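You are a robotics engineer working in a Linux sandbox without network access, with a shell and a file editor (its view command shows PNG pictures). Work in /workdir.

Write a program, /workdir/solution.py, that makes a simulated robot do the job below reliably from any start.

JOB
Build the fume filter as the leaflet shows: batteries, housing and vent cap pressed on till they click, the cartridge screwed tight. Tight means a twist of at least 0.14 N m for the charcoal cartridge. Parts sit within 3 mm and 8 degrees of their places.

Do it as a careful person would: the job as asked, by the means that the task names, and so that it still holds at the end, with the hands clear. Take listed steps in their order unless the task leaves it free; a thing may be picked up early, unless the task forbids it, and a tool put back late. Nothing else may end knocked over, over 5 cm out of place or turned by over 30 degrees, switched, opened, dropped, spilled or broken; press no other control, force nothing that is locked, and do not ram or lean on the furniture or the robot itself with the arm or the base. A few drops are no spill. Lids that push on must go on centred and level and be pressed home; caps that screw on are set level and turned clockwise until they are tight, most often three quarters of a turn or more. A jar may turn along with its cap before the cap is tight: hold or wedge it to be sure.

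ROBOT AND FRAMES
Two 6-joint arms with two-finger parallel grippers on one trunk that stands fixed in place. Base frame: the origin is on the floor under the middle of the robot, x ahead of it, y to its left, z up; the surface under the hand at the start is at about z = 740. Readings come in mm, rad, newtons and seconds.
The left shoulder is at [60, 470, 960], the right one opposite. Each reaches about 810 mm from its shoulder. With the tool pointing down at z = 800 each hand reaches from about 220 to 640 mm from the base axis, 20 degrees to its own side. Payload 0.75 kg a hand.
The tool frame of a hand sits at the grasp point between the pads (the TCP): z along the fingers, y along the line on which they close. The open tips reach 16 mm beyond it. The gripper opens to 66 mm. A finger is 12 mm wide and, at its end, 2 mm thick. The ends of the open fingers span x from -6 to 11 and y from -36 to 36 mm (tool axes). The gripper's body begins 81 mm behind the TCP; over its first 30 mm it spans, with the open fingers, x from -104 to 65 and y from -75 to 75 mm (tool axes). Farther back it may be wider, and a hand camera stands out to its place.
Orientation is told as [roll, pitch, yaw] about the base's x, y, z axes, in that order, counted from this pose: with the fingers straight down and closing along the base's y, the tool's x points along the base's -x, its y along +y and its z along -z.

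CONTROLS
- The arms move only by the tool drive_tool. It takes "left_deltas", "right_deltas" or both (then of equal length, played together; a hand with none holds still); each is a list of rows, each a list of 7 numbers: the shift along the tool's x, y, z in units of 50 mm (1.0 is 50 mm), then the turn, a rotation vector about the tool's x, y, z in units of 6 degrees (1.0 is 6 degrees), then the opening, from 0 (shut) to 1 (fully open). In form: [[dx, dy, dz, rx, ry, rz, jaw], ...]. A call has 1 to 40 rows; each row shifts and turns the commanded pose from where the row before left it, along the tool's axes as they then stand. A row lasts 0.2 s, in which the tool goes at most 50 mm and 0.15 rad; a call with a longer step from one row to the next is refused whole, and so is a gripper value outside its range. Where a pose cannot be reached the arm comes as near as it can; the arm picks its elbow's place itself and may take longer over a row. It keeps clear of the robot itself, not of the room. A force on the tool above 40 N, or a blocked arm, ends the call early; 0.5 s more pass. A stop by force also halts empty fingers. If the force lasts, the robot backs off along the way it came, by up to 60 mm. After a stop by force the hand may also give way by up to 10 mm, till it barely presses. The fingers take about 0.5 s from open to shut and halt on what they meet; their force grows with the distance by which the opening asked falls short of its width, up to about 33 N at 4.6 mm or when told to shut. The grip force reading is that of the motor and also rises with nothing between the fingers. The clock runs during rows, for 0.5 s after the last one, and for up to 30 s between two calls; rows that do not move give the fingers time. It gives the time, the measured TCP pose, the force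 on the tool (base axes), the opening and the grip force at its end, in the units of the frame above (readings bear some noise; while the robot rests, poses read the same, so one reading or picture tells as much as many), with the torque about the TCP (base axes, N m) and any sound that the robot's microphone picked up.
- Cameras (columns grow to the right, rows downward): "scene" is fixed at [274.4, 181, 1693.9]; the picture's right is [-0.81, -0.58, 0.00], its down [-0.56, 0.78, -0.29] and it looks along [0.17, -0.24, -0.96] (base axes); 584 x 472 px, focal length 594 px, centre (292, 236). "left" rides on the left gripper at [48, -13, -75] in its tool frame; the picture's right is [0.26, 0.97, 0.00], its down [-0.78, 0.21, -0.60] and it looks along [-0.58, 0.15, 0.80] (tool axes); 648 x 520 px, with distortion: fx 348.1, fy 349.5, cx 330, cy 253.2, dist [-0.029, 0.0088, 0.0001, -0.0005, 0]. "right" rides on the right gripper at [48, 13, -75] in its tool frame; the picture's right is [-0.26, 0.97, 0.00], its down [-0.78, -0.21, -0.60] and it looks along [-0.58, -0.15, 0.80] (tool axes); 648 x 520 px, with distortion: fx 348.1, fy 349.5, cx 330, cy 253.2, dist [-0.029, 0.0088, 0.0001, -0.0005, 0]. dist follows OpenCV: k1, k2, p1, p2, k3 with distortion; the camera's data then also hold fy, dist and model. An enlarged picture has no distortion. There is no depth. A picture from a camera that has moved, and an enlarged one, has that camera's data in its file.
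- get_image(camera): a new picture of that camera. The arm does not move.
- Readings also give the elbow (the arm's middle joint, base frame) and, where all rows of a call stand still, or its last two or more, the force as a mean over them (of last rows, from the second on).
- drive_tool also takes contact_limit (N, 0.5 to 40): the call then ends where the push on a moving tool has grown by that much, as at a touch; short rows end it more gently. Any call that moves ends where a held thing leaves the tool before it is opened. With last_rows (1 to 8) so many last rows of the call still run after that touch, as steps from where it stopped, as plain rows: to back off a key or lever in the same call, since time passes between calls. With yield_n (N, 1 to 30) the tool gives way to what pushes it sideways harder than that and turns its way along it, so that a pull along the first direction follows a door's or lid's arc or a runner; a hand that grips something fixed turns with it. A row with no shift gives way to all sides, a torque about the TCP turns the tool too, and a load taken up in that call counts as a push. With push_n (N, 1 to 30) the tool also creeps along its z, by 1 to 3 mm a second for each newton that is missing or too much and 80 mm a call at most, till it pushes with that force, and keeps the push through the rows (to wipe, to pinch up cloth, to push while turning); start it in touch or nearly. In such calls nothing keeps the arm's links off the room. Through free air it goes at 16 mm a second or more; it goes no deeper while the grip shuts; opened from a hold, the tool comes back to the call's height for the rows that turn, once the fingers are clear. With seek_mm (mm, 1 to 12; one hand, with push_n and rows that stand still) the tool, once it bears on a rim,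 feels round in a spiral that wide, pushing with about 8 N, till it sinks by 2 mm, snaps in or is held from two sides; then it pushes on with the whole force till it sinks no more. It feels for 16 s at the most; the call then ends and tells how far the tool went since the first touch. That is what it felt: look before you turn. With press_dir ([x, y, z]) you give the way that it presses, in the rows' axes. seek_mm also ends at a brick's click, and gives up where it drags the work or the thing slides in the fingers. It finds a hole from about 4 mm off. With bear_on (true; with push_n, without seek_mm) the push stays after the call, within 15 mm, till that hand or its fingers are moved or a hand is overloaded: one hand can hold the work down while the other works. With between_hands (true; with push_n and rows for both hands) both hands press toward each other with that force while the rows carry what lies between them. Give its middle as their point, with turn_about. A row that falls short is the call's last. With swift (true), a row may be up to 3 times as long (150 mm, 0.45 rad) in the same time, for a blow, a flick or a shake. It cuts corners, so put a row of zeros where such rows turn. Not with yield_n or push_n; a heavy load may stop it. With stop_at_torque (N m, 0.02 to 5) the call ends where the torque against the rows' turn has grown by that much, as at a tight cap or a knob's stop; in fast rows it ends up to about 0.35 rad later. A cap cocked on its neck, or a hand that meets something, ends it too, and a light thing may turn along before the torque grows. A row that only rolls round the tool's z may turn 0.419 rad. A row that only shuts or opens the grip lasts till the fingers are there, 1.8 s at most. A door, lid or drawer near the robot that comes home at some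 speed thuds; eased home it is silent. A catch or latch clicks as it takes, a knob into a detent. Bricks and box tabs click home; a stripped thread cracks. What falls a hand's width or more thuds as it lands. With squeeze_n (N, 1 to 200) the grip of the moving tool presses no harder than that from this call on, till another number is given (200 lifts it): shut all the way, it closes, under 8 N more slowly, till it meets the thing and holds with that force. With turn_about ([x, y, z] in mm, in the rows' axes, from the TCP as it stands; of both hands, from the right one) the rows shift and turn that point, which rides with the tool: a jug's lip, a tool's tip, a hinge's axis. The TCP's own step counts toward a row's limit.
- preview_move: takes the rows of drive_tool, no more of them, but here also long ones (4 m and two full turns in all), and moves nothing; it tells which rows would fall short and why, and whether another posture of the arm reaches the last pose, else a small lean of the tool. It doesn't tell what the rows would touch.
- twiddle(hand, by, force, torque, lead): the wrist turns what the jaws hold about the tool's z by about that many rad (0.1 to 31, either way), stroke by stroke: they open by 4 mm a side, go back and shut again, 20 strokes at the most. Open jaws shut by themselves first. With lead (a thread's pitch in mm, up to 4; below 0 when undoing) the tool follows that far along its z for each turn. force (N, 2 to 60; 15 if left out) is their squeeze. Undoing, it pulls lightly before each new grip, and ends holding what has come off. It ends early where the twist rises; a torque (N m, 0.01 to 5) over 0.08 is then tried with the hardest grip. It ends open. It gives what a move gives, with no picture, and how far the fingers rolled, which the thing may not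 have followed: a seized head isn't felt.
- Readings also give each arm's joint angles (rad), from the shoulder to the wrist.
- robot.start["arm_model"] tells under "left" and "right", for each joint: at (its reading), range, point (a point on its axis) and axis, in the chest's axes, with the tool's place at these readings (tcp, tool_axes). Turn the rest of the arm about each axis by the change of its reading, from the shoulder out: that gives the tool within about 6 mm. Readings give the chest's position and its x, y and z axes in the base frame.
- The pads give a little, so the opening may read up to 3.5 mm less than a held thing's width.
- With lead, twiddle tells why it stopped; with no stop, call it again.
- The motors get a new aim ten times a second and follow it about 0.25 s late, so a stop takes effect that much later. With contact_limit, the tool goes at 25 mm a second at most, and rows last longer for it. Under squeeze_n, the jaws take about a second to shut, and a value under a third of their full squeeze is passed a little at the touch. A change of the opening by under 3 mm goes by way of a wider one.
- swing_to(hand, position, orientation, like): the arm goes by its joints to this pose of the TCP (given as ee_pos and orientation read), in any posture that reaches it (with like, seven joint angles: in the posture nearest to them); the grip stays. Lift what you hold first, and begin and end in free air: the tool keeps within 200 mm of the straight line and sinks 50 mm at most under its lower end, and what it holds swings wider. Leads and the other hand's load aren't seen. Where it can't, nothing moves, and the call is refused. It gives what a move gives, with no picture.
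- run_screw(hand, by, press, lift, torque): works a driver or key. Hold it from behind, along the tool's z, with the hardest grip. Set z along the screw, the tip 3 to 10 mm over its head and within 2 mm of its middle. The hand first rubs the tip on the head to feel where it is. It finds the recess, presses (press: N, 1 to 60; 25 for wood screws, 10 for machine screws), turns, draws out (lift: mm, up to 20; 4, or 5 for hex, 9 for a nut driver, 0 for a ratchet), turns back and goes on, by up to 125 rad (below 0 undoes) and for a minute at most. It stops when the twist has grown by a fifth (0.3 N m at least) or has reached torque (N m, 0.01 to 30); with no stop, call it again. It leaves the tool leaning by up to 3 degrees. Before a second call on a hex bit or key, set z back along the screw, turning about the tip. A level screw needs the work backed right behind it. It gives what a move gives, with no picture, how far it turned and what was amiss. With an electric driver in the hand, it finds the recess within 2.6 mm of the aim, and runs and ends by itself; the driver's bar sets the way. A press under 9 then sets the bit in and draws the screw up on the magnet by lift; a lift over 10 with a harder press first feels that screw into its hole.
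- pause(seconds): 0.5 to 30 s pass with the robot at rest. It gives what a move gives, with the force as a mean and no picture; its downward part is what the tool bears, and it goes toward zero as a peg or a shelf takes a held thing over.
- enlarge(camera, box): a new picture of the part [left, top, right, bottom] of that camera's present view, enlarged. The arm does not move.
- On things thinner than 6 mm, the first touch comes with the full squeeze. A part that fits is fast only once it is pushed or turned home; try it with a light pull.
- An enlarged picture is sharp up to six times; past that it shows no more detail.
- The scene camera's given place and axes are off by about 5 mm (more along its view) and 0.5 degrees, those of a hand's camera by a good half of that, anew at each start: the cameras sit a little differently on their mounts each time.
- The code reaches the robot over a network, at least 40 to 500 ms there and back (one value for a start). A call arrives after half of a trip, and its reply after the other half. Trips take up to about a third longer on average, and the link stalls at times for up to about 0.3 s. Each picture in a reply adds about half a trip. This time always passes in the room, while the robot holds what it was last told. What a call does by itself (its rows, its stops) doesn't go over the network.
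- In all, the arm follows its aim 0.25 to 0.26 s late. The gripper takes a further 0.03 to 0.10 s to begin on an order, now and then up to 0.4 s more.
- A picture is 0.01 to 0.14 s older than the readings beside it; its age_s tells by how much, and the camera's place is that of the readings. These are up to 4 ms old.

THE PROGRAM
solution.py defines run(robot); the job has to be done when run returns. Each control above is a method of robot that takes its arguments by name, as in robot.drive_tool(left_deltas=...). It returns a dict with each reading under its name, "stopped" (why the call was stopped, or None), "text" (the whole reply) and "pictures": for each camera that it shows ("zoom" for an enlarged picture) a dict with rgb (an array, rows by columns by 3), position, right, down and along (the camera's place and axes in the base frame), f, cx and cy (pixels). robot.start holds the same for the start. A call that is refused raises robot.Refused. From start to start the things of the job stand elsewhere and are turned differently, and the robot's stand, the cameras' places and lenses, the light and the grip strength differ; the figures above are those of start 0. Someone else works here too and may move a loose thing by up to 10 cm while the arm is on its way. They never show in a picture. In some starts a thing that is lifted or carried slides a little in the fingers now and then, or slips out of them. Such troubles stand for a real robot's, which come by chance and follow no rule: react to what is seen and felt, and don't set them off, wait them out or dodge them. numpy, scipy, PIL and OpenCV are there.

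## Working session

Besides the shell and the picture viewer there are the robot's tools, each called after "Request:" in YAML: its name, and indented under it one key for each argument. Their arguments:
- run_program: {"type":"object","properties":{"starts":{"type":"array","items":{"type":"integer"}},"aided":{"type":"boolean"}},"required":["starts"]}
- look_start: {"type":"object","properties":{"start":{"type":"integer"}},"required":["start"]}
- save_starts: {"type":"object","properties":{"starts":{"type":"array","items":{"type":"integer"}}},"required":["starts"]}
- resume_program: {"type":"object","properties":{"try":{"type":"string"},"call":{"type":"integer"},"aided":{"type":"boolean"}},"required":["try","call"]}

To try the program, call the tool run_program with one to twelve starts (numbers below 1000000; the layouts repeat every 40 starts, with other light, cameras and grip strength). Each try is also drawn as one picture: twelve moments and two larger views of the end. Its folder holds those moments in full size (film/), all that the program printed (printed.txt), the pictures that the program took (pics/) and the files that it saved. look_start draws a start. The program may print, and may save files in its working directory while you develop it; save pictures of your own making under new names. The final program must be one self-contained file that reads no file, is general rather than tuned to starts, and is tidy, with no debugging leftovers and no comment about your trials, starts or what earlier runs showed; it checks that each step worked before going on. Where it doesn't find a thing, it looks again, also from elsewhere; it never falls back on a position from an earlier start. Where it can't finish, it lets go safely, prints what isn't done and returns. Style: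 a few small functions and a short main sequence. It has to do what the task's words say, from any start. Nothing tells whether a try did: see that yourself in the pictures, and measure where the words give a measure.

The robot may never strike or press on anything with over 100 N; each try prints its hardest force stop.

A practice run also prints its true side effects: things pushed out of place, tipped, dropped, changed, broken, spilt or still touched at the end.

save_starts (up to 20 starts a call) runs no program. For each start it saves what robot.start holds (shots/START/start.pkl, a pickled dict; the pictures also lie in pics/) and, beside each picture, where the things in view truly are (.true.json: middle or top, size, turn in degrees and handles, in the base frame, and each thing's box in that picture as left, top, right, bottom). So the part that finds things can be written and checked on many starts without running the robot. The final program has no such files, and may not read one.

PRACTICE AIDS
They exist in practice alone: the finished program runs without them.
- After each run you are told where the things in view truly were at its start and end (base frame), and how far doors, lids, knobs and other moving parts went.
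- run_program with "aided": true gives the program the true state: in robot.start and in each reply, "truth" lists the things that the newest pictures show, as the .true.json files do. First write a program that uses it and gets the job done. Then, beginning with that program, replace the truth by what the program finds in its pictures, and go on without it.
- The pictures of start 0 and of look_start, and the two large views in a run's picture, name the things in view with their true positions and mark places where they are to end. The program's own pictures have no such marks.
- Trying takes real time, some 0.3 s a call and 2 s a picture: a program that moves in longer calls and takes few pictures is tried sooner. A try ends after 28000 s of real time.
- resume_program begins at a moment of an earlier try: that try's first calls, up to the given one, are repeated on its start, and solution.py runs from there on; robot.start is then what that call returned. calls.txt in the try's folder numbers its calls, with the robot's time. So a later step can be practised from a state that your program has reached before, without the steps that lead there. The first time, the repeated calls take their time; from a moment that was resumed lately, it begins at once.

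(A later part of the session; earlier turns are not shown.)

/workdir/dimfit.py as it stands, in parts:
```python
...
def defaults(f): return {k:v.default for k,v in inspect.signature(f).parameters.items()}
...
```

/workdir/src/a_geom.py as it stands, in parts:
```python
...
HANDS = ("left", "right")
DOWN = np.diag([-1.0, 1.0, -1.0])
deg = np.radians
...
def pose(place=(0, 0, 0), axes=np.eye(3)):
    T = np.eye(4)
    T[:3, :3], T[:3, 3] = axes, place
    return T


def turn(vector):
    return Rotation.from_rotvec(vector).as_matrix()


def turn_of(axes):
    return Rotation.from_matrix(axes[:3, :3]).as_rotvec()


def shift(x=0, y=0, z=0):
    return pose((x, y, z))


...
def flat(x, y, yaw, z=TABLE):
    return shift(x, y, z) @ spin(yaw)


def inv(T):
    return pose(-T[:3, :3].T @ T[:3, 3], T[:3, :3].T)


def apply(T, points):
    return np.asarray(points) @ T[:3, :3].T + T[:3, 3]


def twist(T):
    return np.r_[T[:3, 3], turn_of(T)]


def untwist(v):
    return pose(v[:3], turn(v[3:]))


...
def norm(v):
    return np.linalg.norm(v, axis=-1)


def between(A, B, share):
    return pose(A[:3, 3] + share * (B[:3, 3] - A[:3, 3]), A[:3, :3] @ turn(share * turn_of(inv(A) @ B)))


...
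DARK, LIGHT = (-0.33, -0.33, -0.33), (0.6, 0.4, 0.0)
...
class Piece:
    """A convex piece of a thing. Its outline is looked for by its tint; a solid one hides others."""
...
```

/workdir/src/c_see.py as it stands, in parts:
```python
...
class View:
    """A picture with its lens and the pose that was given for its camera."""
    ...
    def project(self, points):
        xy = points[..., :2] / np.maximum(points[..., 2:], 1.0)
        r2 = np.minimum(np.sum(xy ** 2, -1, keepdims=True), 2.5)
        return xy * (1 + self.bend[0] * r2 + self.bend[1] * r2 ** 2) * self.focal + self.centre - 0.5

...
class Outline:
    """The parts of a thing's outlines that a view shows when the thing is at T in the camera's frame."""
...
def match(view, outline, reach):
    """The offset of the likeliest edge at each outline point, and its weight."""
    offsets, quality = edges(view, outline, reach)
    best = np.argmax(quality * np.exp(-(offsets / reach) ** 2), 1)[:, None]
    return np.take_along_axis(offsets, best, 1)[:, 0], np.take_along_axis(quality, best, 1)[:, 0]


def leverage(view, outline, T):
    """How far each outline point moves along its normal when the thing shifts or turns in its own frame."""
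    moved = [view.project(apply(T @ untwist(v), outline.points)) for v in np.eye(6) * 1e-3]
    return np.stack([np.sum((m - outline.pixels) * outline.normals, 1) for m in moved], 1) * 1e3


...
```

View /workdir/tmp/a.png

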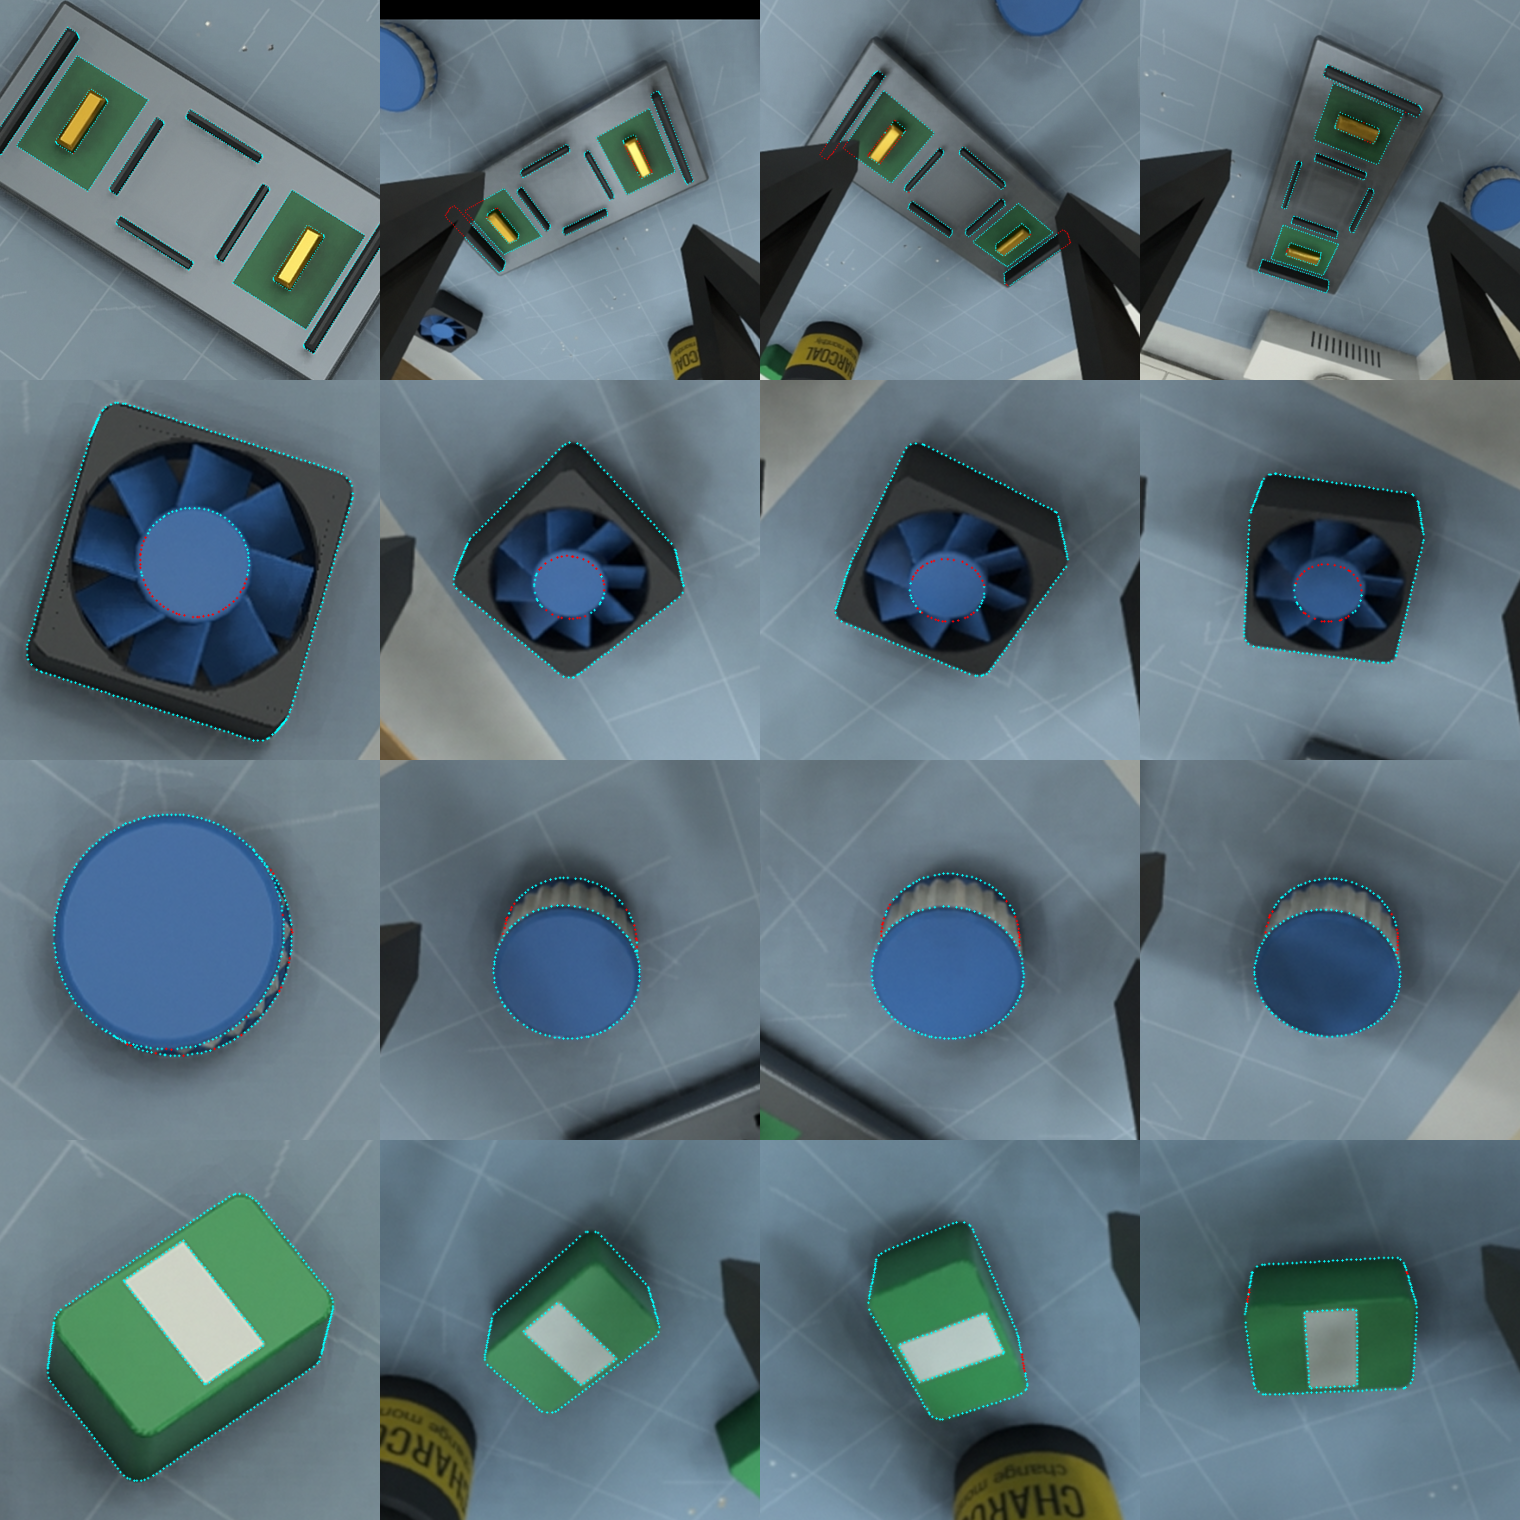

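View /workdir/tmp/b.png

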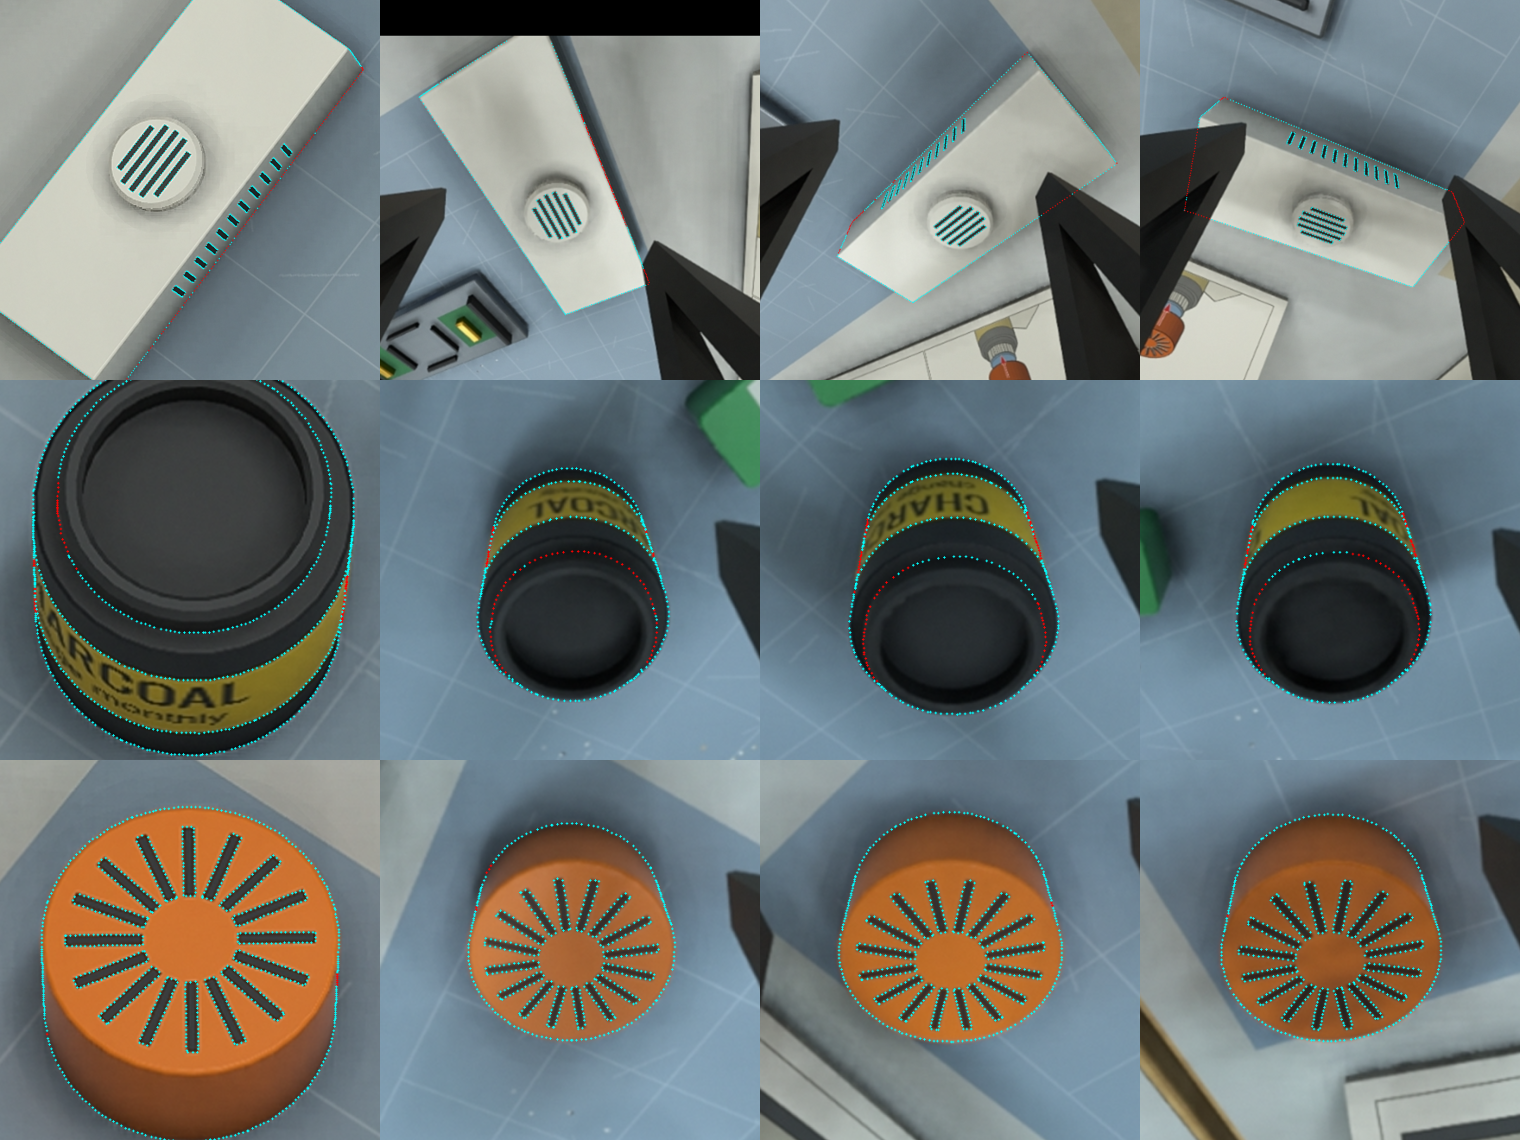

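```bash
cd /workdir; cat > fingfit.py <<'EOF'
from dimfit import *
from scipy.optimize import least_squares
L=pickle.load(open('runs/004_start0/log.pkl','rb'))
def mount(h):
    s=1 if h=='left' else -1
    A=np.array([[.256*s,.9667,0],[0,0,0],[-.5766,.153*s,.8025]]);A[1]=np.cross(A[2],A[0])
    return pose((48.5,-12.8*s,-75.1),Rotation.from_matrix(A.T).as_matrix())
v=View(L[24][2]);M=mount('left')
W={24:L[24][3]['left_gripper_width'],25:L[25][3]['left_gripper_width'],27:L[27][3]['left_gripper_width']}
print(W,L[26][3]['left_gripper_width'])
def ray(p): 
    r=least_squares(lambda x:v.project(np.r_[x,1]*100)-p,[0,0]).x;d=M[:3,:3]@np.r_[r,1];return d/norm(d)
def tri(obs):
    r=least_squares(lambda X:np.concatenate([v.project(apply(inv(M),np.array([X[0],s*(X[1]+W[i]/2),X[2]])))-p for i,s,p in obs]),[0,0,0.]);print(r.x,r.fun)
tri([(27,-1,(215,161)),(24,-1,(261,172)),(25,-1,(295,182)),(27,1,(435,216)),(24,1,(394,206)),(25,1,(363,198))])
tri([(27,-1,(213,190)),(24,-1,(259,201)),(27,1,(421,243)),(24,1,(384,234)),(25,1,(353,226))])
def line(obs,z):
    # point of the edge at height z
    tip=obs[0]
    def f(X):
        o=[]
        for i,s,p in obs[1]:
            a=np.array([tip[0],s*(tip[1]+W[i]/2),tip[2]])-M[:3,3];b=np.array([X[0],s*(X[1]+W[i]/2),z])-M[:3,3];n=np.cross(a,b);o.append(ray(p)@n/norm(n)*348)
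        return o
    r=least_squares(f,[0,0.]);print(r.x,r.fun)
line(((5,0,16),[(27,-1,(0,187)),(24,-1,(50,218)),(25,-1,(100,228)),(27,1,(600,325)),(24,1,(560,325))]),-30)
line(((-5,0,16),[(27,-1,(40,510)),(24,-1,(125,518)),(25,-1,(195,518)),(27,1,(466,518)),(24,1,(408,518)),(25,1,(366,518))]),-30)
print('base bulge');tri([(25,-1,(50,222)),(24,-1,(-10,210)),(25,1,(600,333))])
EOF
python3 fingfit.py
```

```text
{24: 39.9, 25: 20.0, 27: 66.2} 0.0
[ 1.89  1.37 22.13] [ 2.33  1.67  0.86  1.31 -0.43 -0.84 -1.05 -1.01  1.88 -0.31  3.05  0.44]
[-7.77  1.01 21.06] [ 2.33  3.49 -1.02  2.16  0.47 -2.47  0.68 -1.92  2.9  -0.51]
[ 3.08 45.51] [ 5.68 -2.06 -0.01 -0.14  3.27]
[-25.87   5.84] [ 9.29  4.25 -5.34  0.91  4.44  3.75]
base bulge
[ 16.42  30.96 -36.78] [  9.11   1.93 -13.98  -2.99  -9.48  -1.98]
```

```bash
cd /workdir; cat > fingfit.py <<'EOF'
from dimfit import *
from scipy.optimize import least_squares
L=pickle.load(open('runs/004_start0/log.pkl','rb'))
def mount(h):
    s=1 if h=='left' else -1
    A=np.array([[.256*s,.9667,0],[0,0,0],[-.5766,.153*s,.8025]]);A[1]=np.cross(A[2],A[0])
    return pose((48.5,-12.8*s,-75.1),Rotation.from_matrix(A.T).as_matrix())
def fingers(w,x0=-6,x1=4,t=1.5,zt=19,b0=-24,y0=2,c1=5,d=40,yi=0.,b1=14):
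    P=[]
    for s in (1,-1):
        p=np.array([(x0,yi,zt),(x1,yi,zt),(x0,t,zt),(x1,t,zt),(b0,y0,-30),(b1,y0,-30),(c1,d,-30),(-8,d,-30)],float);p[:,1]=s*(p[:,1]+w/2);P.append(Piece(p,DARK))
    return P
data=[]
for s in range(20):
    st=pickle.load(open(f'shots/{s}/start.pkl','rb'))
    for h in HANDS: data.append([h,[(View(st['pictures'][h]),st[h+'_gripper_width'])]])
data[0][1]+=[(View(L[i][2]),L[i][3]['left_gripper_width']) for i in (24,25,27)]*4
data[1][1]+=[(View(L[i][2]),L[i][3]['right_gripper_width']) for i in (40,41,43)]*4
par=defaults(fingers);par.pop('w');free=[k for k in par if k not in('b1','c1')];par['c1']=8
Ts=[inv(mount(h)) for h,_ in data]
S=np.array([2.5,2.5,2.5,.005,.005,.005])
for it in range(16):
    reach=[30,25,20,15,10,8,6,5,4,3,3,3,3,2,2,2][it]
    H=np.eye(len(free))/25;g=np.zeros(len(free));keep=[];rs=[]
    for i,(h,vs) in enumerate(data):
        A=[];J=[];O=[];Wt=[]
        for v,w in vs:
            o=Outline(v,fingers(w,**par),Ts[i],gap=8);off,q=match(v,o,reach);dr,ends,sh=o.debug;q=q*(o.points[:,2]>-24)
            a=[]
            for n in free:
                D=fingers(w,**{**par,n:par[n]+.01});pts=np.array([D[k].points[e[0]]*(1-s)+D[k].points[e[1]]*s for k,e,s in zip(o.which,ends,sh)])
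                a.append(np.sum((v.project(apply(Ts[i],pts))-o.pixels)*o.normals,1)/.01)
            A.append(np.array(a).T);J.append(leverage(v,o,Ts[i]));O.append(off);Wt.append(q/(1+(off/(reach*.5))**2)**2/(1+reach/2)**2);rs.append(np.median(np.abs(off[q>0])))
        A,J,off,w=map(np.concatenate,(A,J,O,Wt))
        away=twist(mount(h)@Ts[i]);St=np.diag(1/S**2)
        Hj=J.T@(J*w[:,None])+St;gj=J.T@(w*off)-St@away;B=A.T@(J*w[:,None]);Ki=B@np.linalg.inv(Hj)
        H+=A.T@(A*w[:,None])-Ki@B.T;g+=A.T@(w*off)-Ki@gj;keep.append((Hj,gj,B))
    d=np.linalg.solve(H,g)
    for n,x in zip(free,d): par[n]+=x
    for i,(Hj,gj,B) in enumerate(keep): Ts[i]=Ts[i]@untwist(np.linalg.solve(Hj,gj-B.T@d))
print({k:round(float(v),2) for k,v in par.items()},np.array(rs))
E=np.array([twist(mount(h)@T) for (h,_),T in zip(data,Ts)]);E[:,3:]=np.degrees(E[:,3:]);print(E[:8]);print(E.mean(0),E.std(0),E[::2].mean(0),E[1::2].mean(0))
ims=[]
for i,k in ((0,0),(0,1),(0,2),(1,2),(5,0),(8,0)):
    v,w=data[i][1][k];im=v.rgb.astype('u1');o=Outline(v,fingers(w,**par),Ts[i]);off,q=match(v,o,2)
    for p,a in zip(o.pixels,q): cv2.circle(im,tuple(np.rint(p).astype(int)),1,(0,255,255) if a>0 else (255,0,0),-1)
    ims.append(im[100:])
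cv2.imwrite('tmp/a.png',np.vstack([np.hstack(ims[:3]),np.hstack(ims[3:])])[...,::-1])
EOF
time python3 fingfit.py
```

```text
{'x0': -0.72, 'x1': 9.64, 't': -1.61, 'zt': 17.28, 'b0': -19.42, 'y0': 5.08, 'c1': 8.0, 'd': 48.51, 'yi': -3.01, 'b1': 14.0} [1.3  1.19 1.67 1.43 1.19 1.67 1.43 1.19 1.67 1.43 1.19 1.67 1.43 1.35 1.35 1.72 1.31 1.35 1.72 1.31 1.35 1.72 1.31 1.35 1.72 1.31 1.14 1.49 1.36 1.37 1.42 1.08 1.29 1.3  1.08 1.31 1.3  1.26 1.32
 1.26 1.31 1.41 1.36 1.29 1.21 1.12 1.47 1.36 1.42 1.35 1.19 1.67 1.46 1.26 1.34 1.28 1.33 1.42 1.22 1.3  1.57 1.24 1.37 1.32]
[[-3.53 -1.23  0.23  0.11  0.2  -0.05]
 [-4.71 -1.97 -2.35 -0.1   0.01 -0.01]
 [-1.5  -1.52  2.42  0.09 -0.   -0.14]
 [-3.29  0.86  1.12 -0.05 -0.03  0.12]
 [ 4.46  0.69 -1.05  0.01 -0.03 -0.07]
 [-3.19  0.24  1.57 -0.03  0.01  0.06]
 [ 3.07  1.5  -0.25  0.03 -0.02 -0.1 ]
 [ 1.31 -1.98  0.39  0.01 -0.   -0.04]]
[ 0.59 -0.66 -0.01  0.   -0.    0.  ] [2.07 1.77 1.52 0.04 0.04 0.11] [ 0.64 -0.69  0.11  0.03 -0.   -0.08] [ 0.54 -0.63 -0.12 -0.03 -0.01  0.08]
real	0m8.098s
user	0m7.791s
sys	0m0.492s
```

View /workdir/tmp/a.png

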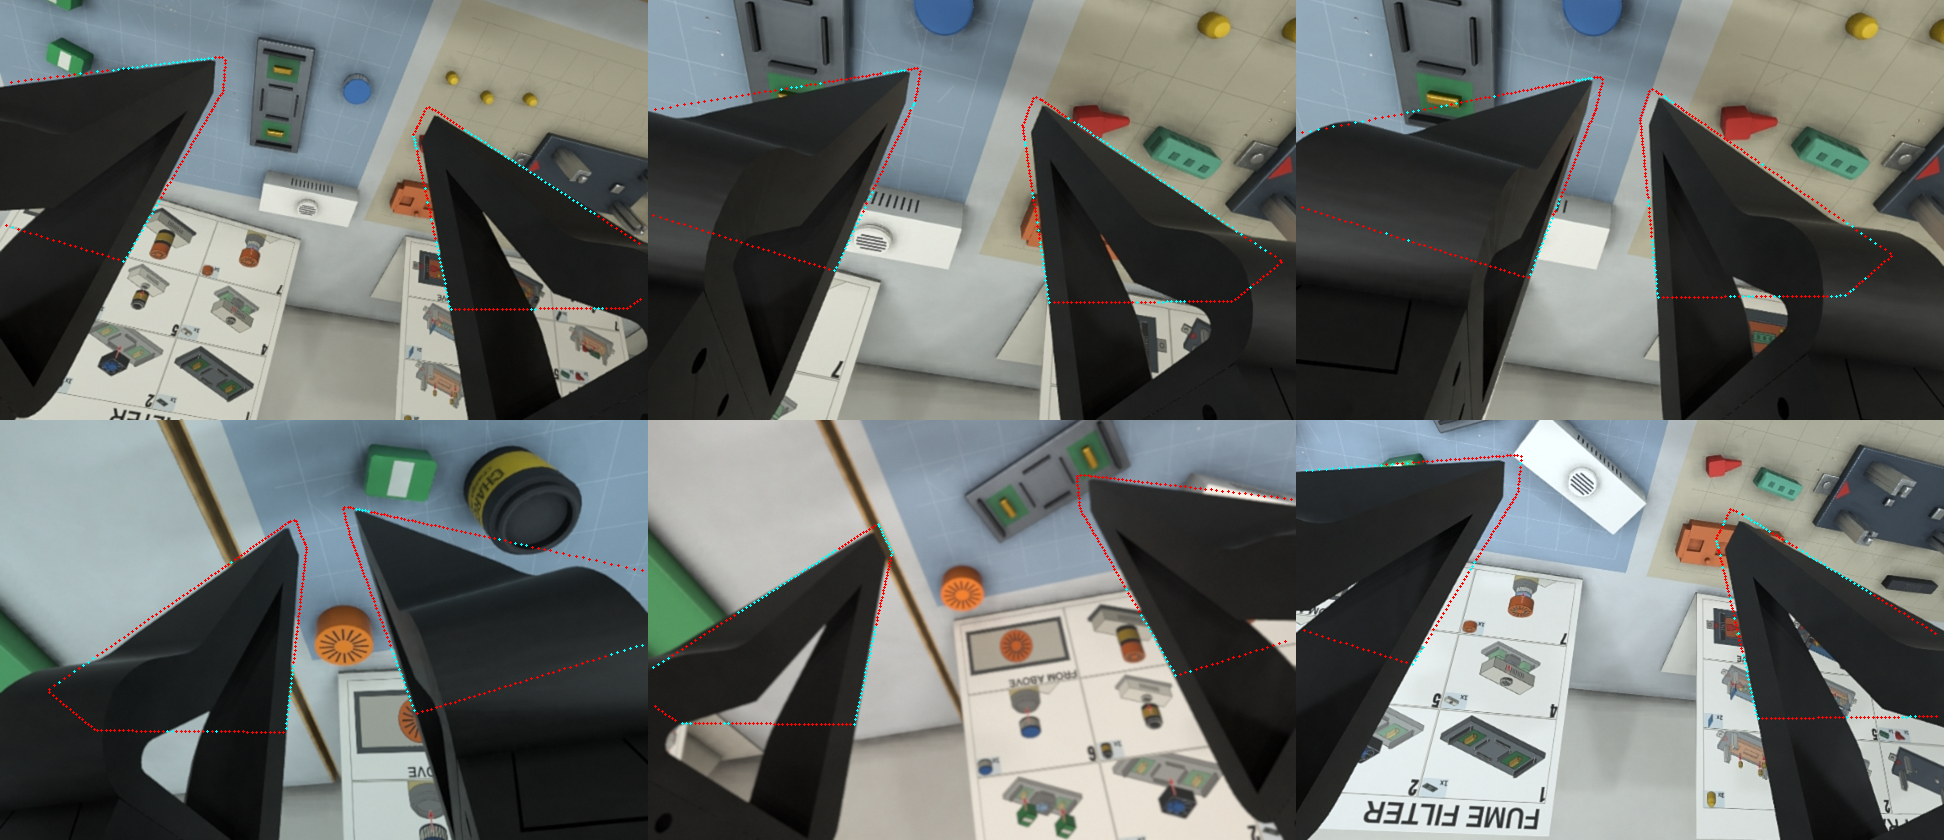

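```bash
cd /workdir; python3 - <<'EOF'
s=open('fingfit.py').read()
s=s.replace("x0=-6,x1=4,t=1.5,zt=19,b0=-24,y0=2,c1=5,d=40,yi=0.,b1=14","x0=-5,x1=5,t=.6,zt=17,b0=-22,y0=2,c1=22,d=20,yi=0.")
s=s.replace("(x0,t,zt),(x1,t,zt),(b0,y0,-30),(b1,y0,-30),(c1,d,-30),(-8,d,-30)","(x0,yi+t,zt),(x1,yi+t,zt),(b0,y0,-30),(c1,y0,-30),(c1,d,-30),(b0,d,-30)")
s=s.replace("not in('b1','c1')];par['c1']=8","not in('t',)]").replace("range(16)","range(24)").replace("[30,25,20,15,10,8,6,5,4,3,3,3,3,2,2,2]","[40,40,30,30,25,20,15,15,10,10,8,8,6,6,5,4,3,3,3,3,2,2,2,2]")
open('fingfit.py','w').write(s)
EOF
time python3 fingfit.py
```

```text
{'x0': -1.42, 'x1': 8.92, 't': 0.6, 'zt': 16.01, 'b0': -17.56, 'y0': 4.44, 'c1': 17.61, 'd': 22.49, 'yi': 0.06} [0.11 0.17 0.19 0.14 0.17 0.19 0.14 0.17 0.19 0.14 0.17 0.19 0.14 0.16 0.21 0.26 0.12 0.21 0.26 0.12 0.21 0.26 0.12 0.21 0.26 0.12 0.18 0.12 0.1  0.13 0.11 0.11 0.11 0.09 0.09 0.13 0.13 0.1  0.14
 0.16 0.08 0.16 0.13 0.08 0.13 0.1  0.12 0.16 0.15 0.15 0.18 0.15 0.11 0.08 0.08 0.11 0.09 0.09 0.1  0.09 0.09 0.1  0.12 0.1 ]
[[-4.32 -1.03  1.59 -0.16  0.12  0.24]
 [-5.69 -2.07 -0.76 -0.06 -0.27 -0.25]
 [-2.44 -1.42  3.65  0.03 -0.04  0.12]
 [-4.29  0.73  1.87  0.08  0.01 -0.15]
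 [ 3.5   0.72 -2.33 -0.16 -0.07  0.25]
 [-4.28  0.28  2.91 -0.08  0.    0.05]
 [ 2.27  1.52 -0.65 -0.05  0.04  0.1 ]
 [ 3.47  0.52 -1.42  0.02 -0.04 -0.09]]
[ 0.   -0.6   0.   -0.02 -0.    0.03] [2.27 1.77 2.47 0.08 0.07 0.15] [-0.06 -0.81  0.19 -0.03  0.    0.1 ] [ 0.06 -0.39 -0.19 -0.   -0.01 -0.04]
real	0m12.149s
user	0m11.962s
sys	0m0.372s
```

View /workdir/tmp/a.png

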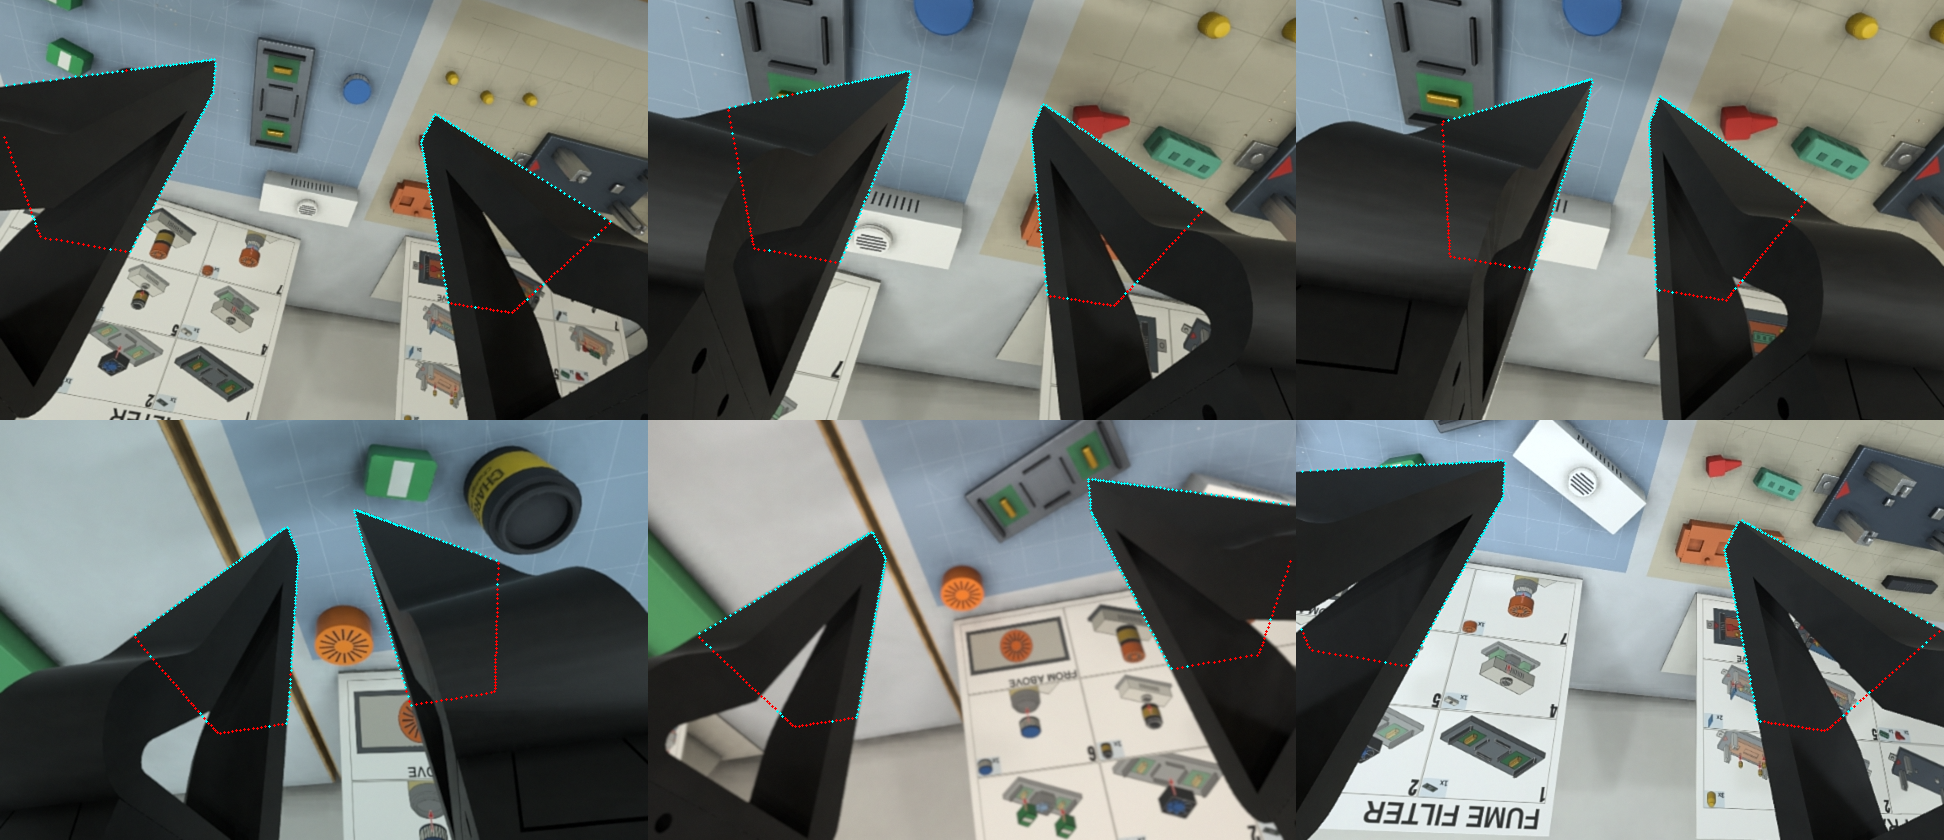

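```bash
cd /workdir
cat > src/d_kin.py <<'EOF'


# ---------------------------------------------------------------- the arm's geometry

UPPER, OFFSET, FORE, HAND = 300.0, 59.5, 300.0, 199.7
LOW = np.array([-3.054, -1.815, 0.035, -3.054, -1.832, -3.054])
HIGH = np.array([3.054, 1.221, 3.106, 3.054, 2.199, 3.054])


class Chain:
    """An arm's six joints: azimuth, shoulder, elbow, forearm roll, wrist pitch and wrist roll."""

    def __init__(self, shoulder, sense):
        self.shoulder, self.sense = np.asarray(shoulder, float), sense

    def frames(self, q):
        T, frames = pose(self.shoulder), []
        links = [(0, 0, 0), (0, 0, 0), (OFFSET, 0, UPPER), (0, 0, FORE), (0, 0, 0), (0, 0, 0)]
        for k, (angle, link) in enumerate(zip(q, links)):
            axis = np.array((0, 1, 0) if k in (1, 2, 4) else (0, 0, self.sense))
            T = T @ pose(link, turn(angle * axis))
            frames.append((T[:3, 3], T[:3, :3] @ axis))
        return frames, T @ shift(z=HAND)

    def tool(self, q):
        return self.frames(q)[1]

    def jacobian(self, q):
        frames, T = self.frames(q)
        return np.array([np.r_[np.cross(axis, T[:3, 3] - point), axis] for point, axis in frames]).T

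    def joints(self, T):
        """Joint angles for a tool pose, elbow up; the elbow's is negative where the pose is too far."""
        x, y, z = T[:3, 3] - HAND * T[:3, 2] - self.shoulder
        azimuth, span, upper = np.arctan2(y, x), np.sqrt(x * x + y * y + z * z), np.hypot(UPPER, OFFSET)
        bend = np.arccos(np.clip((span ** 2 - upper ** 2 - FORE ** 2) / (2 * upper * FORE), -1, 1))
        lift = np.arctan2(np.hypot(x, y), z) - np.arctan2(FORE * np.sin(bend), upper + FORE * np.cos(bend))
        skew = np.arctan2(OFFSET, UPPER)
        (ca, cp), (sa, sp) = np.cos([azimuth, lift + bend]), np.sin([azimuth, lift + bend])
        W = np.array([[ca * cp, sa * cp, -sp], [-sa, ca, 0], [ca * sp, sa * sp, cp]]) @ T[:3, :3]
        rolls = self.sense * np.array([azimuth, np.arctan2(W[1, 2], W[0, 2]), np.arctan2(W[2, 1], -W[2, 0])])
        elbow = bend + skew if span < upper + FORE else -1.0
        return np.array([rolls[0], lift - skew, elbow, rolls[1], np.arccos(np.clip(W[2, 2], -1, 1)), rolls[2]])
EOF
cat > exp1.py <<'EOF'
import pickle
def rows(A,B,jaw,n=None):
    n=n or max(1,int(np.ceil(max(norm(B[:3,3]-A[:3,3])/25,norm(turn_of(inv(A)@B))/.12))))
    P=[between(A,B,k/n) for k in range(n+1)]
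    return [[float(x) for x in twist(inv(a)@b)/np.r_[[50]*3,[deg(6)]*3]]+[jaw] for a,b in zip(P,P[1:])]
def rd(r,h): return pose(r[h+'_ee_pos'],Rotation.from_euler('xyz',r[h+'_orientation']).as_matrix()@DOWN)
def run(robot):
    np.set_printoptions(precision=1,suppress=True,linewidth=200)
    LOG=[]
    cmd={h:rd(robot.start,h) for h in HANDS}
    ch={'left':Chain((60,470,960),-1),'right':Chain((60,-470,960),1)}
    def go(h,T,jaw=1,tag='',**k):
        r=robot.drive_tool(**{h+'_deltas':rows(cmd[h],T,jaw)},**k);cmd[h]=T
        LOG.append((tag,h,T,r));return r
    go('right',flat(250,-400,0,1000)@pose(axes=DOWN))
    h='left';c=ch[h]
    ct=[t for t in robot.start['truth'] if t['name']=='filter chassis'][0]['centre']
    T0=flat(ct[0]-30,ct[1]+30,deg(-40),850)@pose(axes=DOWN);go(h,T0);q0=c.joints(T0)
    for k,a in enumerate(list(range(0,40,4))+list(range(40,-40,-4))+list(range(-40,41,4))):
        r=go(h,c.tool(q0+a*1e-3*np.array([1,1,-1,1,1,1])),tag='sweep')
        if k%3==0: LOG.append(('pic',h,robot.get_image(camera=h),r))
    for a in (-40,40):
        go(h,c.tool(q0+a*1e-3*np.array([1,1,-1,1,1,1])),tag='step')
        for k in range(6): LOG.append(('wait',h,cmd[h],robot.pause(seconds=1)))
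    # press on the mat at a free place
    th=[np.array(t['centre'][:2]) for t in robot.start['truth']]
    best=max(((min(norm(np.array([x,y])-t) for t in th),x,y) for x in range(320,440,10) for y in range(0,200,10)))
    T0=flat(best[1],best[2],deg(-40),800)@pose(axes=DOWN);go(h,shift(z=70)@T0,0);go(h,T0,0)
    for z in list(range(-30,-100,-5))+list(range(-100,-20,10)):
        r=go(h,shift(z=z)@T0,0,'press')
        if r['stopped']: print(r['text']);break
    go(h,shift(z=50)@T0,0)
    pickle.dump(LOG,open('log.pkl','wb'))
EOF
cat src/a_geom.py src/d_kin.py exp1.py > solution.py
```

```text
(no output)
```

Request:
run_program:
  starts: [0,4,5]
  aided: true

```text
start 0: the program ran to its end; ended at 103 s after 97 calls; force stops 1, the hardest at 40 N; side effects: none; picture: runs/005_start0/film.png
truly, at the start (base frame, mm): filter chassis middle [424.0, 88.0, 750.0], turned -176.0 degrees; filter fan middle [285.0, 28.0, 750.0], turned 108.0 degrees; dust filter middle [381.0, 178.0, 750.0], turned -50.0 degrees; battery pack middle [353.0, -168.0, 751.0], turned 166.0 degrees; battery pack middle [431.0, -168.0, 751.0], turned 161.0 degrees; filter housing middle [572.0, 159.0, 760.0], turned 91.0 degrees; charcoal cartridge middle [457.0, -100.0, 768.0], turned -93.0 degrees; vent cap middle [567.0, -230.0, 752.0], turned 59.0 degrees; locating cone middle [338.0, 287.0, 748.0], turned 90.0 degrees; locating cone middle [350.0, 341.0, 748.0], turned 90.0 degrees; pouring gate middle [430.0, 303.0, 749.0], turned -70.0 degrees; locating cone middle [338.0, 395.0, 748.0], turned 90.0 degrees; filter leaflet middle [749.0, -52.0, 873.0], turned -97.0 degrees; printed tram middle [438.0, 375.0, 751.0], turned -98.0 degrees
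truly, at the end (base frame, mm): filter chassis middle [424.0, 88.0, 750.0], turned -176.0 degrees; filter fan middle [285.0, 28.0, 750.0], turned 108.0 degrees; dust filter middle [381.0, 178.0, 750.0], turned -50.0 degrees; battery pack middle [353.0, -168.0, 751.0], turned 166.0 degrees; battery pack middle [431.0, -168.0, 751.0], turned 161.0 degrees; filter housing middle [572.0, 159.0, 760.0], turned 91.0 degrees; charcoal cartridge middle [457.0, -100.0, 768.0], turned -93.0 degrees; vent cap middle [567.0, -230.0, 752.0], turned 59.0 degrees; locating cone middle [338.0, 287.0, 748.0], turned 90.0 degrees; pouring gate middle [430.0, 303.0, 749.0], turned -70.0 degrees; filter leaflet middle [749.0, -52.0, 873.0], turned -97.0 degrees; printed tram middle [438.0, 375.0, 751.0], turned -98.0 degrees; parting bed middle [533.0, 355.0, 751.0], turned -87.0 degrees; scrap tray middle [496.0, -605.0, 753.0], turned 0.0 degrees
clock: 100.7
left_ee_pos: [380.6, -5.5, 756.0]
left_orientation: [-0.007, -0.01, -0.7]
left_contact_force: [1.9, -2.1, -1.1]
left_wrist_torque: [-0.21, -0.07, -0.01]
left_gripper_width: 0.0
left_grasp_force: 0.1
left_joint angles: [0.976, 1.045, 0.0, 0.876, 0.003, 1.21, 0.274]
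left_elbow: [220.5, 228.6, 1059.6]
right_ee_pos: [248.4, -399.8, 1001.1]
right_orientation: [0.014, -0.004, 0.0]
right_contact_force: [1.0, 1.5, 0.5]
right_wrist_torque: [0.02, -0.03, -0.03]
right_gripper_width: 66.0
right_grasp_force: 0.1
right_joint angles: [0.346, -0.517, 0.0, 2.253, 0.012, 1.398, 0.342]
right_elbow: [-30.7, -501.1, 1249.4]
left joints allow a turn about the tool's z of: [3.316, -2.793]
chest position: [-0.0, 0.1, 959.9]
chest axes: [[1.0, 0.0, 0.0], [0.0, 1.0, 0.0], [0.0, 0.0, 1.0]]
stops so far: 1, the hardest at 40 N
stopped in row 1 (left hand): the force on the tool passed its limit at 40 N (the readings are from after the stop); the commanded pose is now the measured one

start 4: the program ran to its end; ended at 81 s after 95 calls; force stops 1, the hardest at 40 N; side effects: none; picture: runs/005_start4/film.png
truly, at the start (base frame, mm): filter chassis middle [377.0, 46.0, 750.0], turned -154.0 degrees; filter fan middle [567.0, 38.0, 750.0], turned 86.0 degrees; dust filter middle [294.0, 237.0, 750.0], turned 32.0 degrees; battery pack middle [508.0, 8.0, 751.0], turned 20.0 degrees; battery pack middle [549.0, -145.0, 751.0], turned 35.0 degrees; filter housing middle [472.0, 201.0, 760.0], turned -121.0 degrees; charcoal cartridge middle [323.0, -84.0, 768.0], turned 163.0 degrees; vent cap middle [479.0, -130.0, 752.0], turned 14.0 degrees; locating cone middle [338.0, 337.0, 748.0], turned 90.0 degrees; pouring gate middle [430.0, 353.0, 749.0], turned -70.0 degrees; locating cone middle [350.0, 391.0, 748.0], turned 90.0 degrees; printed tram middle [438.0, 425.0, 751.0], turned -98.0 degrees; locating cone middle [338.0, 445.0, 748.0], turned 90.0 degrees; parting bed middle [533.0, 405.0, 751.0], turned -87.0 degrees
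truly, at the end (base frame, mm): filter chassis middle [377.0, 46.0, 750.0], turned -154.0 degrees; filter fan middle [567.0, 38.0, 750.0], turned 86.0 degrees; dust filter middle [294.0, 237.0, 750.0], turned 32.0 degrees; battery pack middle [508.0, 8.0, 751.0], turned 20.0 degrees; battery pack middle [549.0, -145.0, 751.0], turned 35.0 degrees; filter housing middle [472.0, 201.0, 760.0], turned -121.0 degrees; charcoal cartridge middle [323.0, -84.0, 768.0], turned 163.0 degrees; vent cap middle [479.0, -130.0, 752.0], turned 14.0 degrees; locating cone middle [338.0, 337.0, 748.0], turned 90.0 degrees; pouring gate middle [430.0, 353.0, 749.0], turned -70.0 degrees; printed tram middle [438.0, 425.0, 751.0], turned -98.0 degrees; parting bed middle [533.0, 405.0, 751.0], turned -87.0 degrees; filter leaflet middle [724.0, 12.0, 873.0], turned -90.0 degrees; scrap tray middle [496.0, -555.0, 753.0], turned 0.0 degrees
clock: 79.4
left_ee_pos: [372.8, 158.6, 756.1]
left_orientation: [0.005, -0.01, -0.703]
left_contact_force: [-2.5, 3.1, 0.8]
left_wrist_torque: [-0.15, -0.19, -0.1]
left_gripper_width: 0.0
left_grasp_force: 0.1
left_joint angles: [0.785, 0.634, 0.0, 1.716, -0.009, 0.784, 0.087]
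left_elbow: [218.7, 308.2, 1168.0]
right_ee_pos: [249.9, -400.0, 1001.1]
right_orientation: [0.009, -0.002, 0.0]
right_contact_force: [0.2, -0.6, -0.3]
right_wrist_torque: [0.01, -0.02, 0.01]
right_gripper_width: 66.1
right_grasp_force: 0.1
right_joint angles: [0.344, -0.508, 0.0, 2.248, 0.009, 1.4, 0.342]
right_elbow: [-27.9, -500.3, 1250.3]
left joints allow a turn about the tool's z of: [3.142, -2.967]
chest position: [-0.2, -0.4, 960.0]
chest axes: [[1.0, 0.0, 0.0], [0.0, 1.0, 0.0], [0.0, 0.0, 1.0]]
stops so far: 1, the hardest at 40 N
stopped in row 1 (left hand): the force on the tool passed its limit at 40 N (the readings are from after the stop); the commanded pose is now the measured one

start 5: the program ran to its end; ended at 124 s after 96 calls; force stops 1, the hardest at 41 N; side effects: none; picture: runs/005_start5/film.png
truly, at the start (base frame, mm): filter chassis middle [405.0, 26.0, 750.0], turned -177.0 degrees; filter fan middle [360.0, 108.0, 750.0], turned -7.0 degrees; dust filter middle [501.0, 174.0, 750.0], turned -68.0 degrees; battery pack middle [518.0, -98.0, 751.0], turned -9.0 degrees; battery pack middle [418.0, -103.0, 751.0], turned 68.0 degrees; filter housing middle [506.0, 289.0, 760.0], turned 76.0 degrees; charcoal cartridge middle [320.0, -78.0, 768.0], turned -65.0 degrees; vent cap middle [535.0, -8.0, 752.0], turned -1.0 degrees; locating cone middle [338.0, 387.0, 748.0], turned 90.0 degrees; locating cone middle [350.0, 441.0, 748.0], turned 90.0 degrees
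truly, at the end (base frame, mm): filter chassis middle [405.0, 26.0, 750.0], turned -177.0 degrees; filter fan middle [360.0, 108.0, 750.0], turned -7.0 degrees; dust filter middle [501.0, 174.0, 750.0], turned -68.0 degrees; battery pack middle [518.0, -98.0, 751.0], turned -9.0 degrees; battery pack middle [418.0, -103.0, 751.0], turned 68.0 degrees; filter housing middle [506.0, 289.0, 760.0], turned 76.0 degrees; charcoal cartridge middle [320.0, -78.0, 768.0], turned -65.0 degrees; vent cap middle [535.0, -8.0, 752.0], turned -1.0 degrees; pouring gate middle [430.0, 403.0, 749.0], turned -70.0 degrees; locating cone middle [338.0, 387.0, 748.0], turned 90.0 degrees; locating cone middle [350.0, 441.0, 748.0], turned 90.0 degrees; filter leaflet middle [710.0, 118.0, 873.0], turned -92.0 degrees; parting bed middle [533.0, 455.0, 751.0], turned -87.0 degrees; locating cone middle [338.0, 495.0, 748.0], turned 90.0 degrees; scrap tray middle [496.0, -505.0, 753.0], turned 0.0 degrees
clock: 121.4
left_ee_pos: [411.3, 186.2, 754.4]
left_orientation: [-0.007, -0.012, -0.697]
left_contact_force: [-1.0, 1.4, -0.1]
left_wrist_torque: [-0.07, -0.02, 0.05]
left_gripper_width: 0.0
left_grasp_force: 0.0
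left_joint angles: [0.677, 0.661, 0.0, 1.667, 0.01, 0.803, -0.03]
left_elbow: [238.4, 324.7, 1160.8]
right_ee_pos: [248.5, -396.8, 999.6]
right_orientation: [0.009, 0.002, -0.005]
right_contact_force: [0.0, -0.1, -0.2]
right_wrist_torque: [0.0, -0.02, 0.01]
right_gripper_width: 65.8
right_grasp_force: 0.1
right_joint angles: [0.361, -0.508, 0.0, 2.251, 0.009, 1.396, 0.363]
right_elbow: [-27.7, -500.6, 1252.6]
left joints allow a turn about the tool's z of: [2.967, -2.967]
chest position: [-0.2, -0.2, 960.0]
chest axes: [[1.0, -0.0001, 0.0], [0.0001, 1.0, 0.0001], [0.0, -0.0001, 1.0]]
stops so far: 1, the hardest at 41 N
stopped in row 1 (left hand): the force on the tool passed its limit at 41 N (the readings are from after the stop); the commanded pose is now the measured one
```

```bash
cd /workdir; cat > an1.py <<'EOF'
from dimfit import *
import glob
exec(open('src/d_kin.py').read());exec(open('exp1.py').read())
import matplotlib; matplotlib.use('Agg'); import matplotlib.pyplot as plt
c=Chain((60,470,960),-1)
fig,ax=plt.subplots(3,6,figsize=(18,9))
for i,d in enumerate(sorted(glob.glob('runs/*/log.pkl'))[-3:]):
    L=pickle.load(open(d,'rb'))
    S=[l for l in L if l[0] in('sweep','step','wait')]
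    qc=np.array([c.joints(l[2]) for l in S]);qm=np.array([c.joints(rd(l[3],'left')) for l in S]);qr=np.array([np.array(l[3]['left_joint angles'])[[0,1,3,4,5,6]] for l in S])
    print(d,'ik-read',(qm-qr).mean(0)*1e3,(qm-qr).std(0)*1e3)
    for j in range(6): ax[i,j].plot((qc-qr)[:,j]*1e3,'.-');ax[i,j].plot((qc-qc[0])[:,j]*250,'k:');ax[i,j].grid()
    if i<2:
      for l in L:
        if l[0]=='press':
            T=rd(l[3],'left');print(round(l[2][2,3]),T[:3,3]-l[2][:3,3],round(T[2,3],1),np.degrees(turn_of(T@inv(l[2]))),l[3]['left_contact_force'],l[3]['left_wrist_torque'],((c.joints(l[2])-c.joints(T))*1e3).round())
plt.tight_layout();plt.savefig('tmp/a.png',dpi=80)
EOF
python3 an1.py
```

```text
Traceback (most recent call last):
  File "/workdir/an1.py", line 4, in <module>
    import matplotlib; matplotlib.use('Agg'); import matplotlib.pyplot as plt
    ^^^^^^^^^^^^^^^^^
ModuleNotFoundError: No module named 'matplotlib'
```

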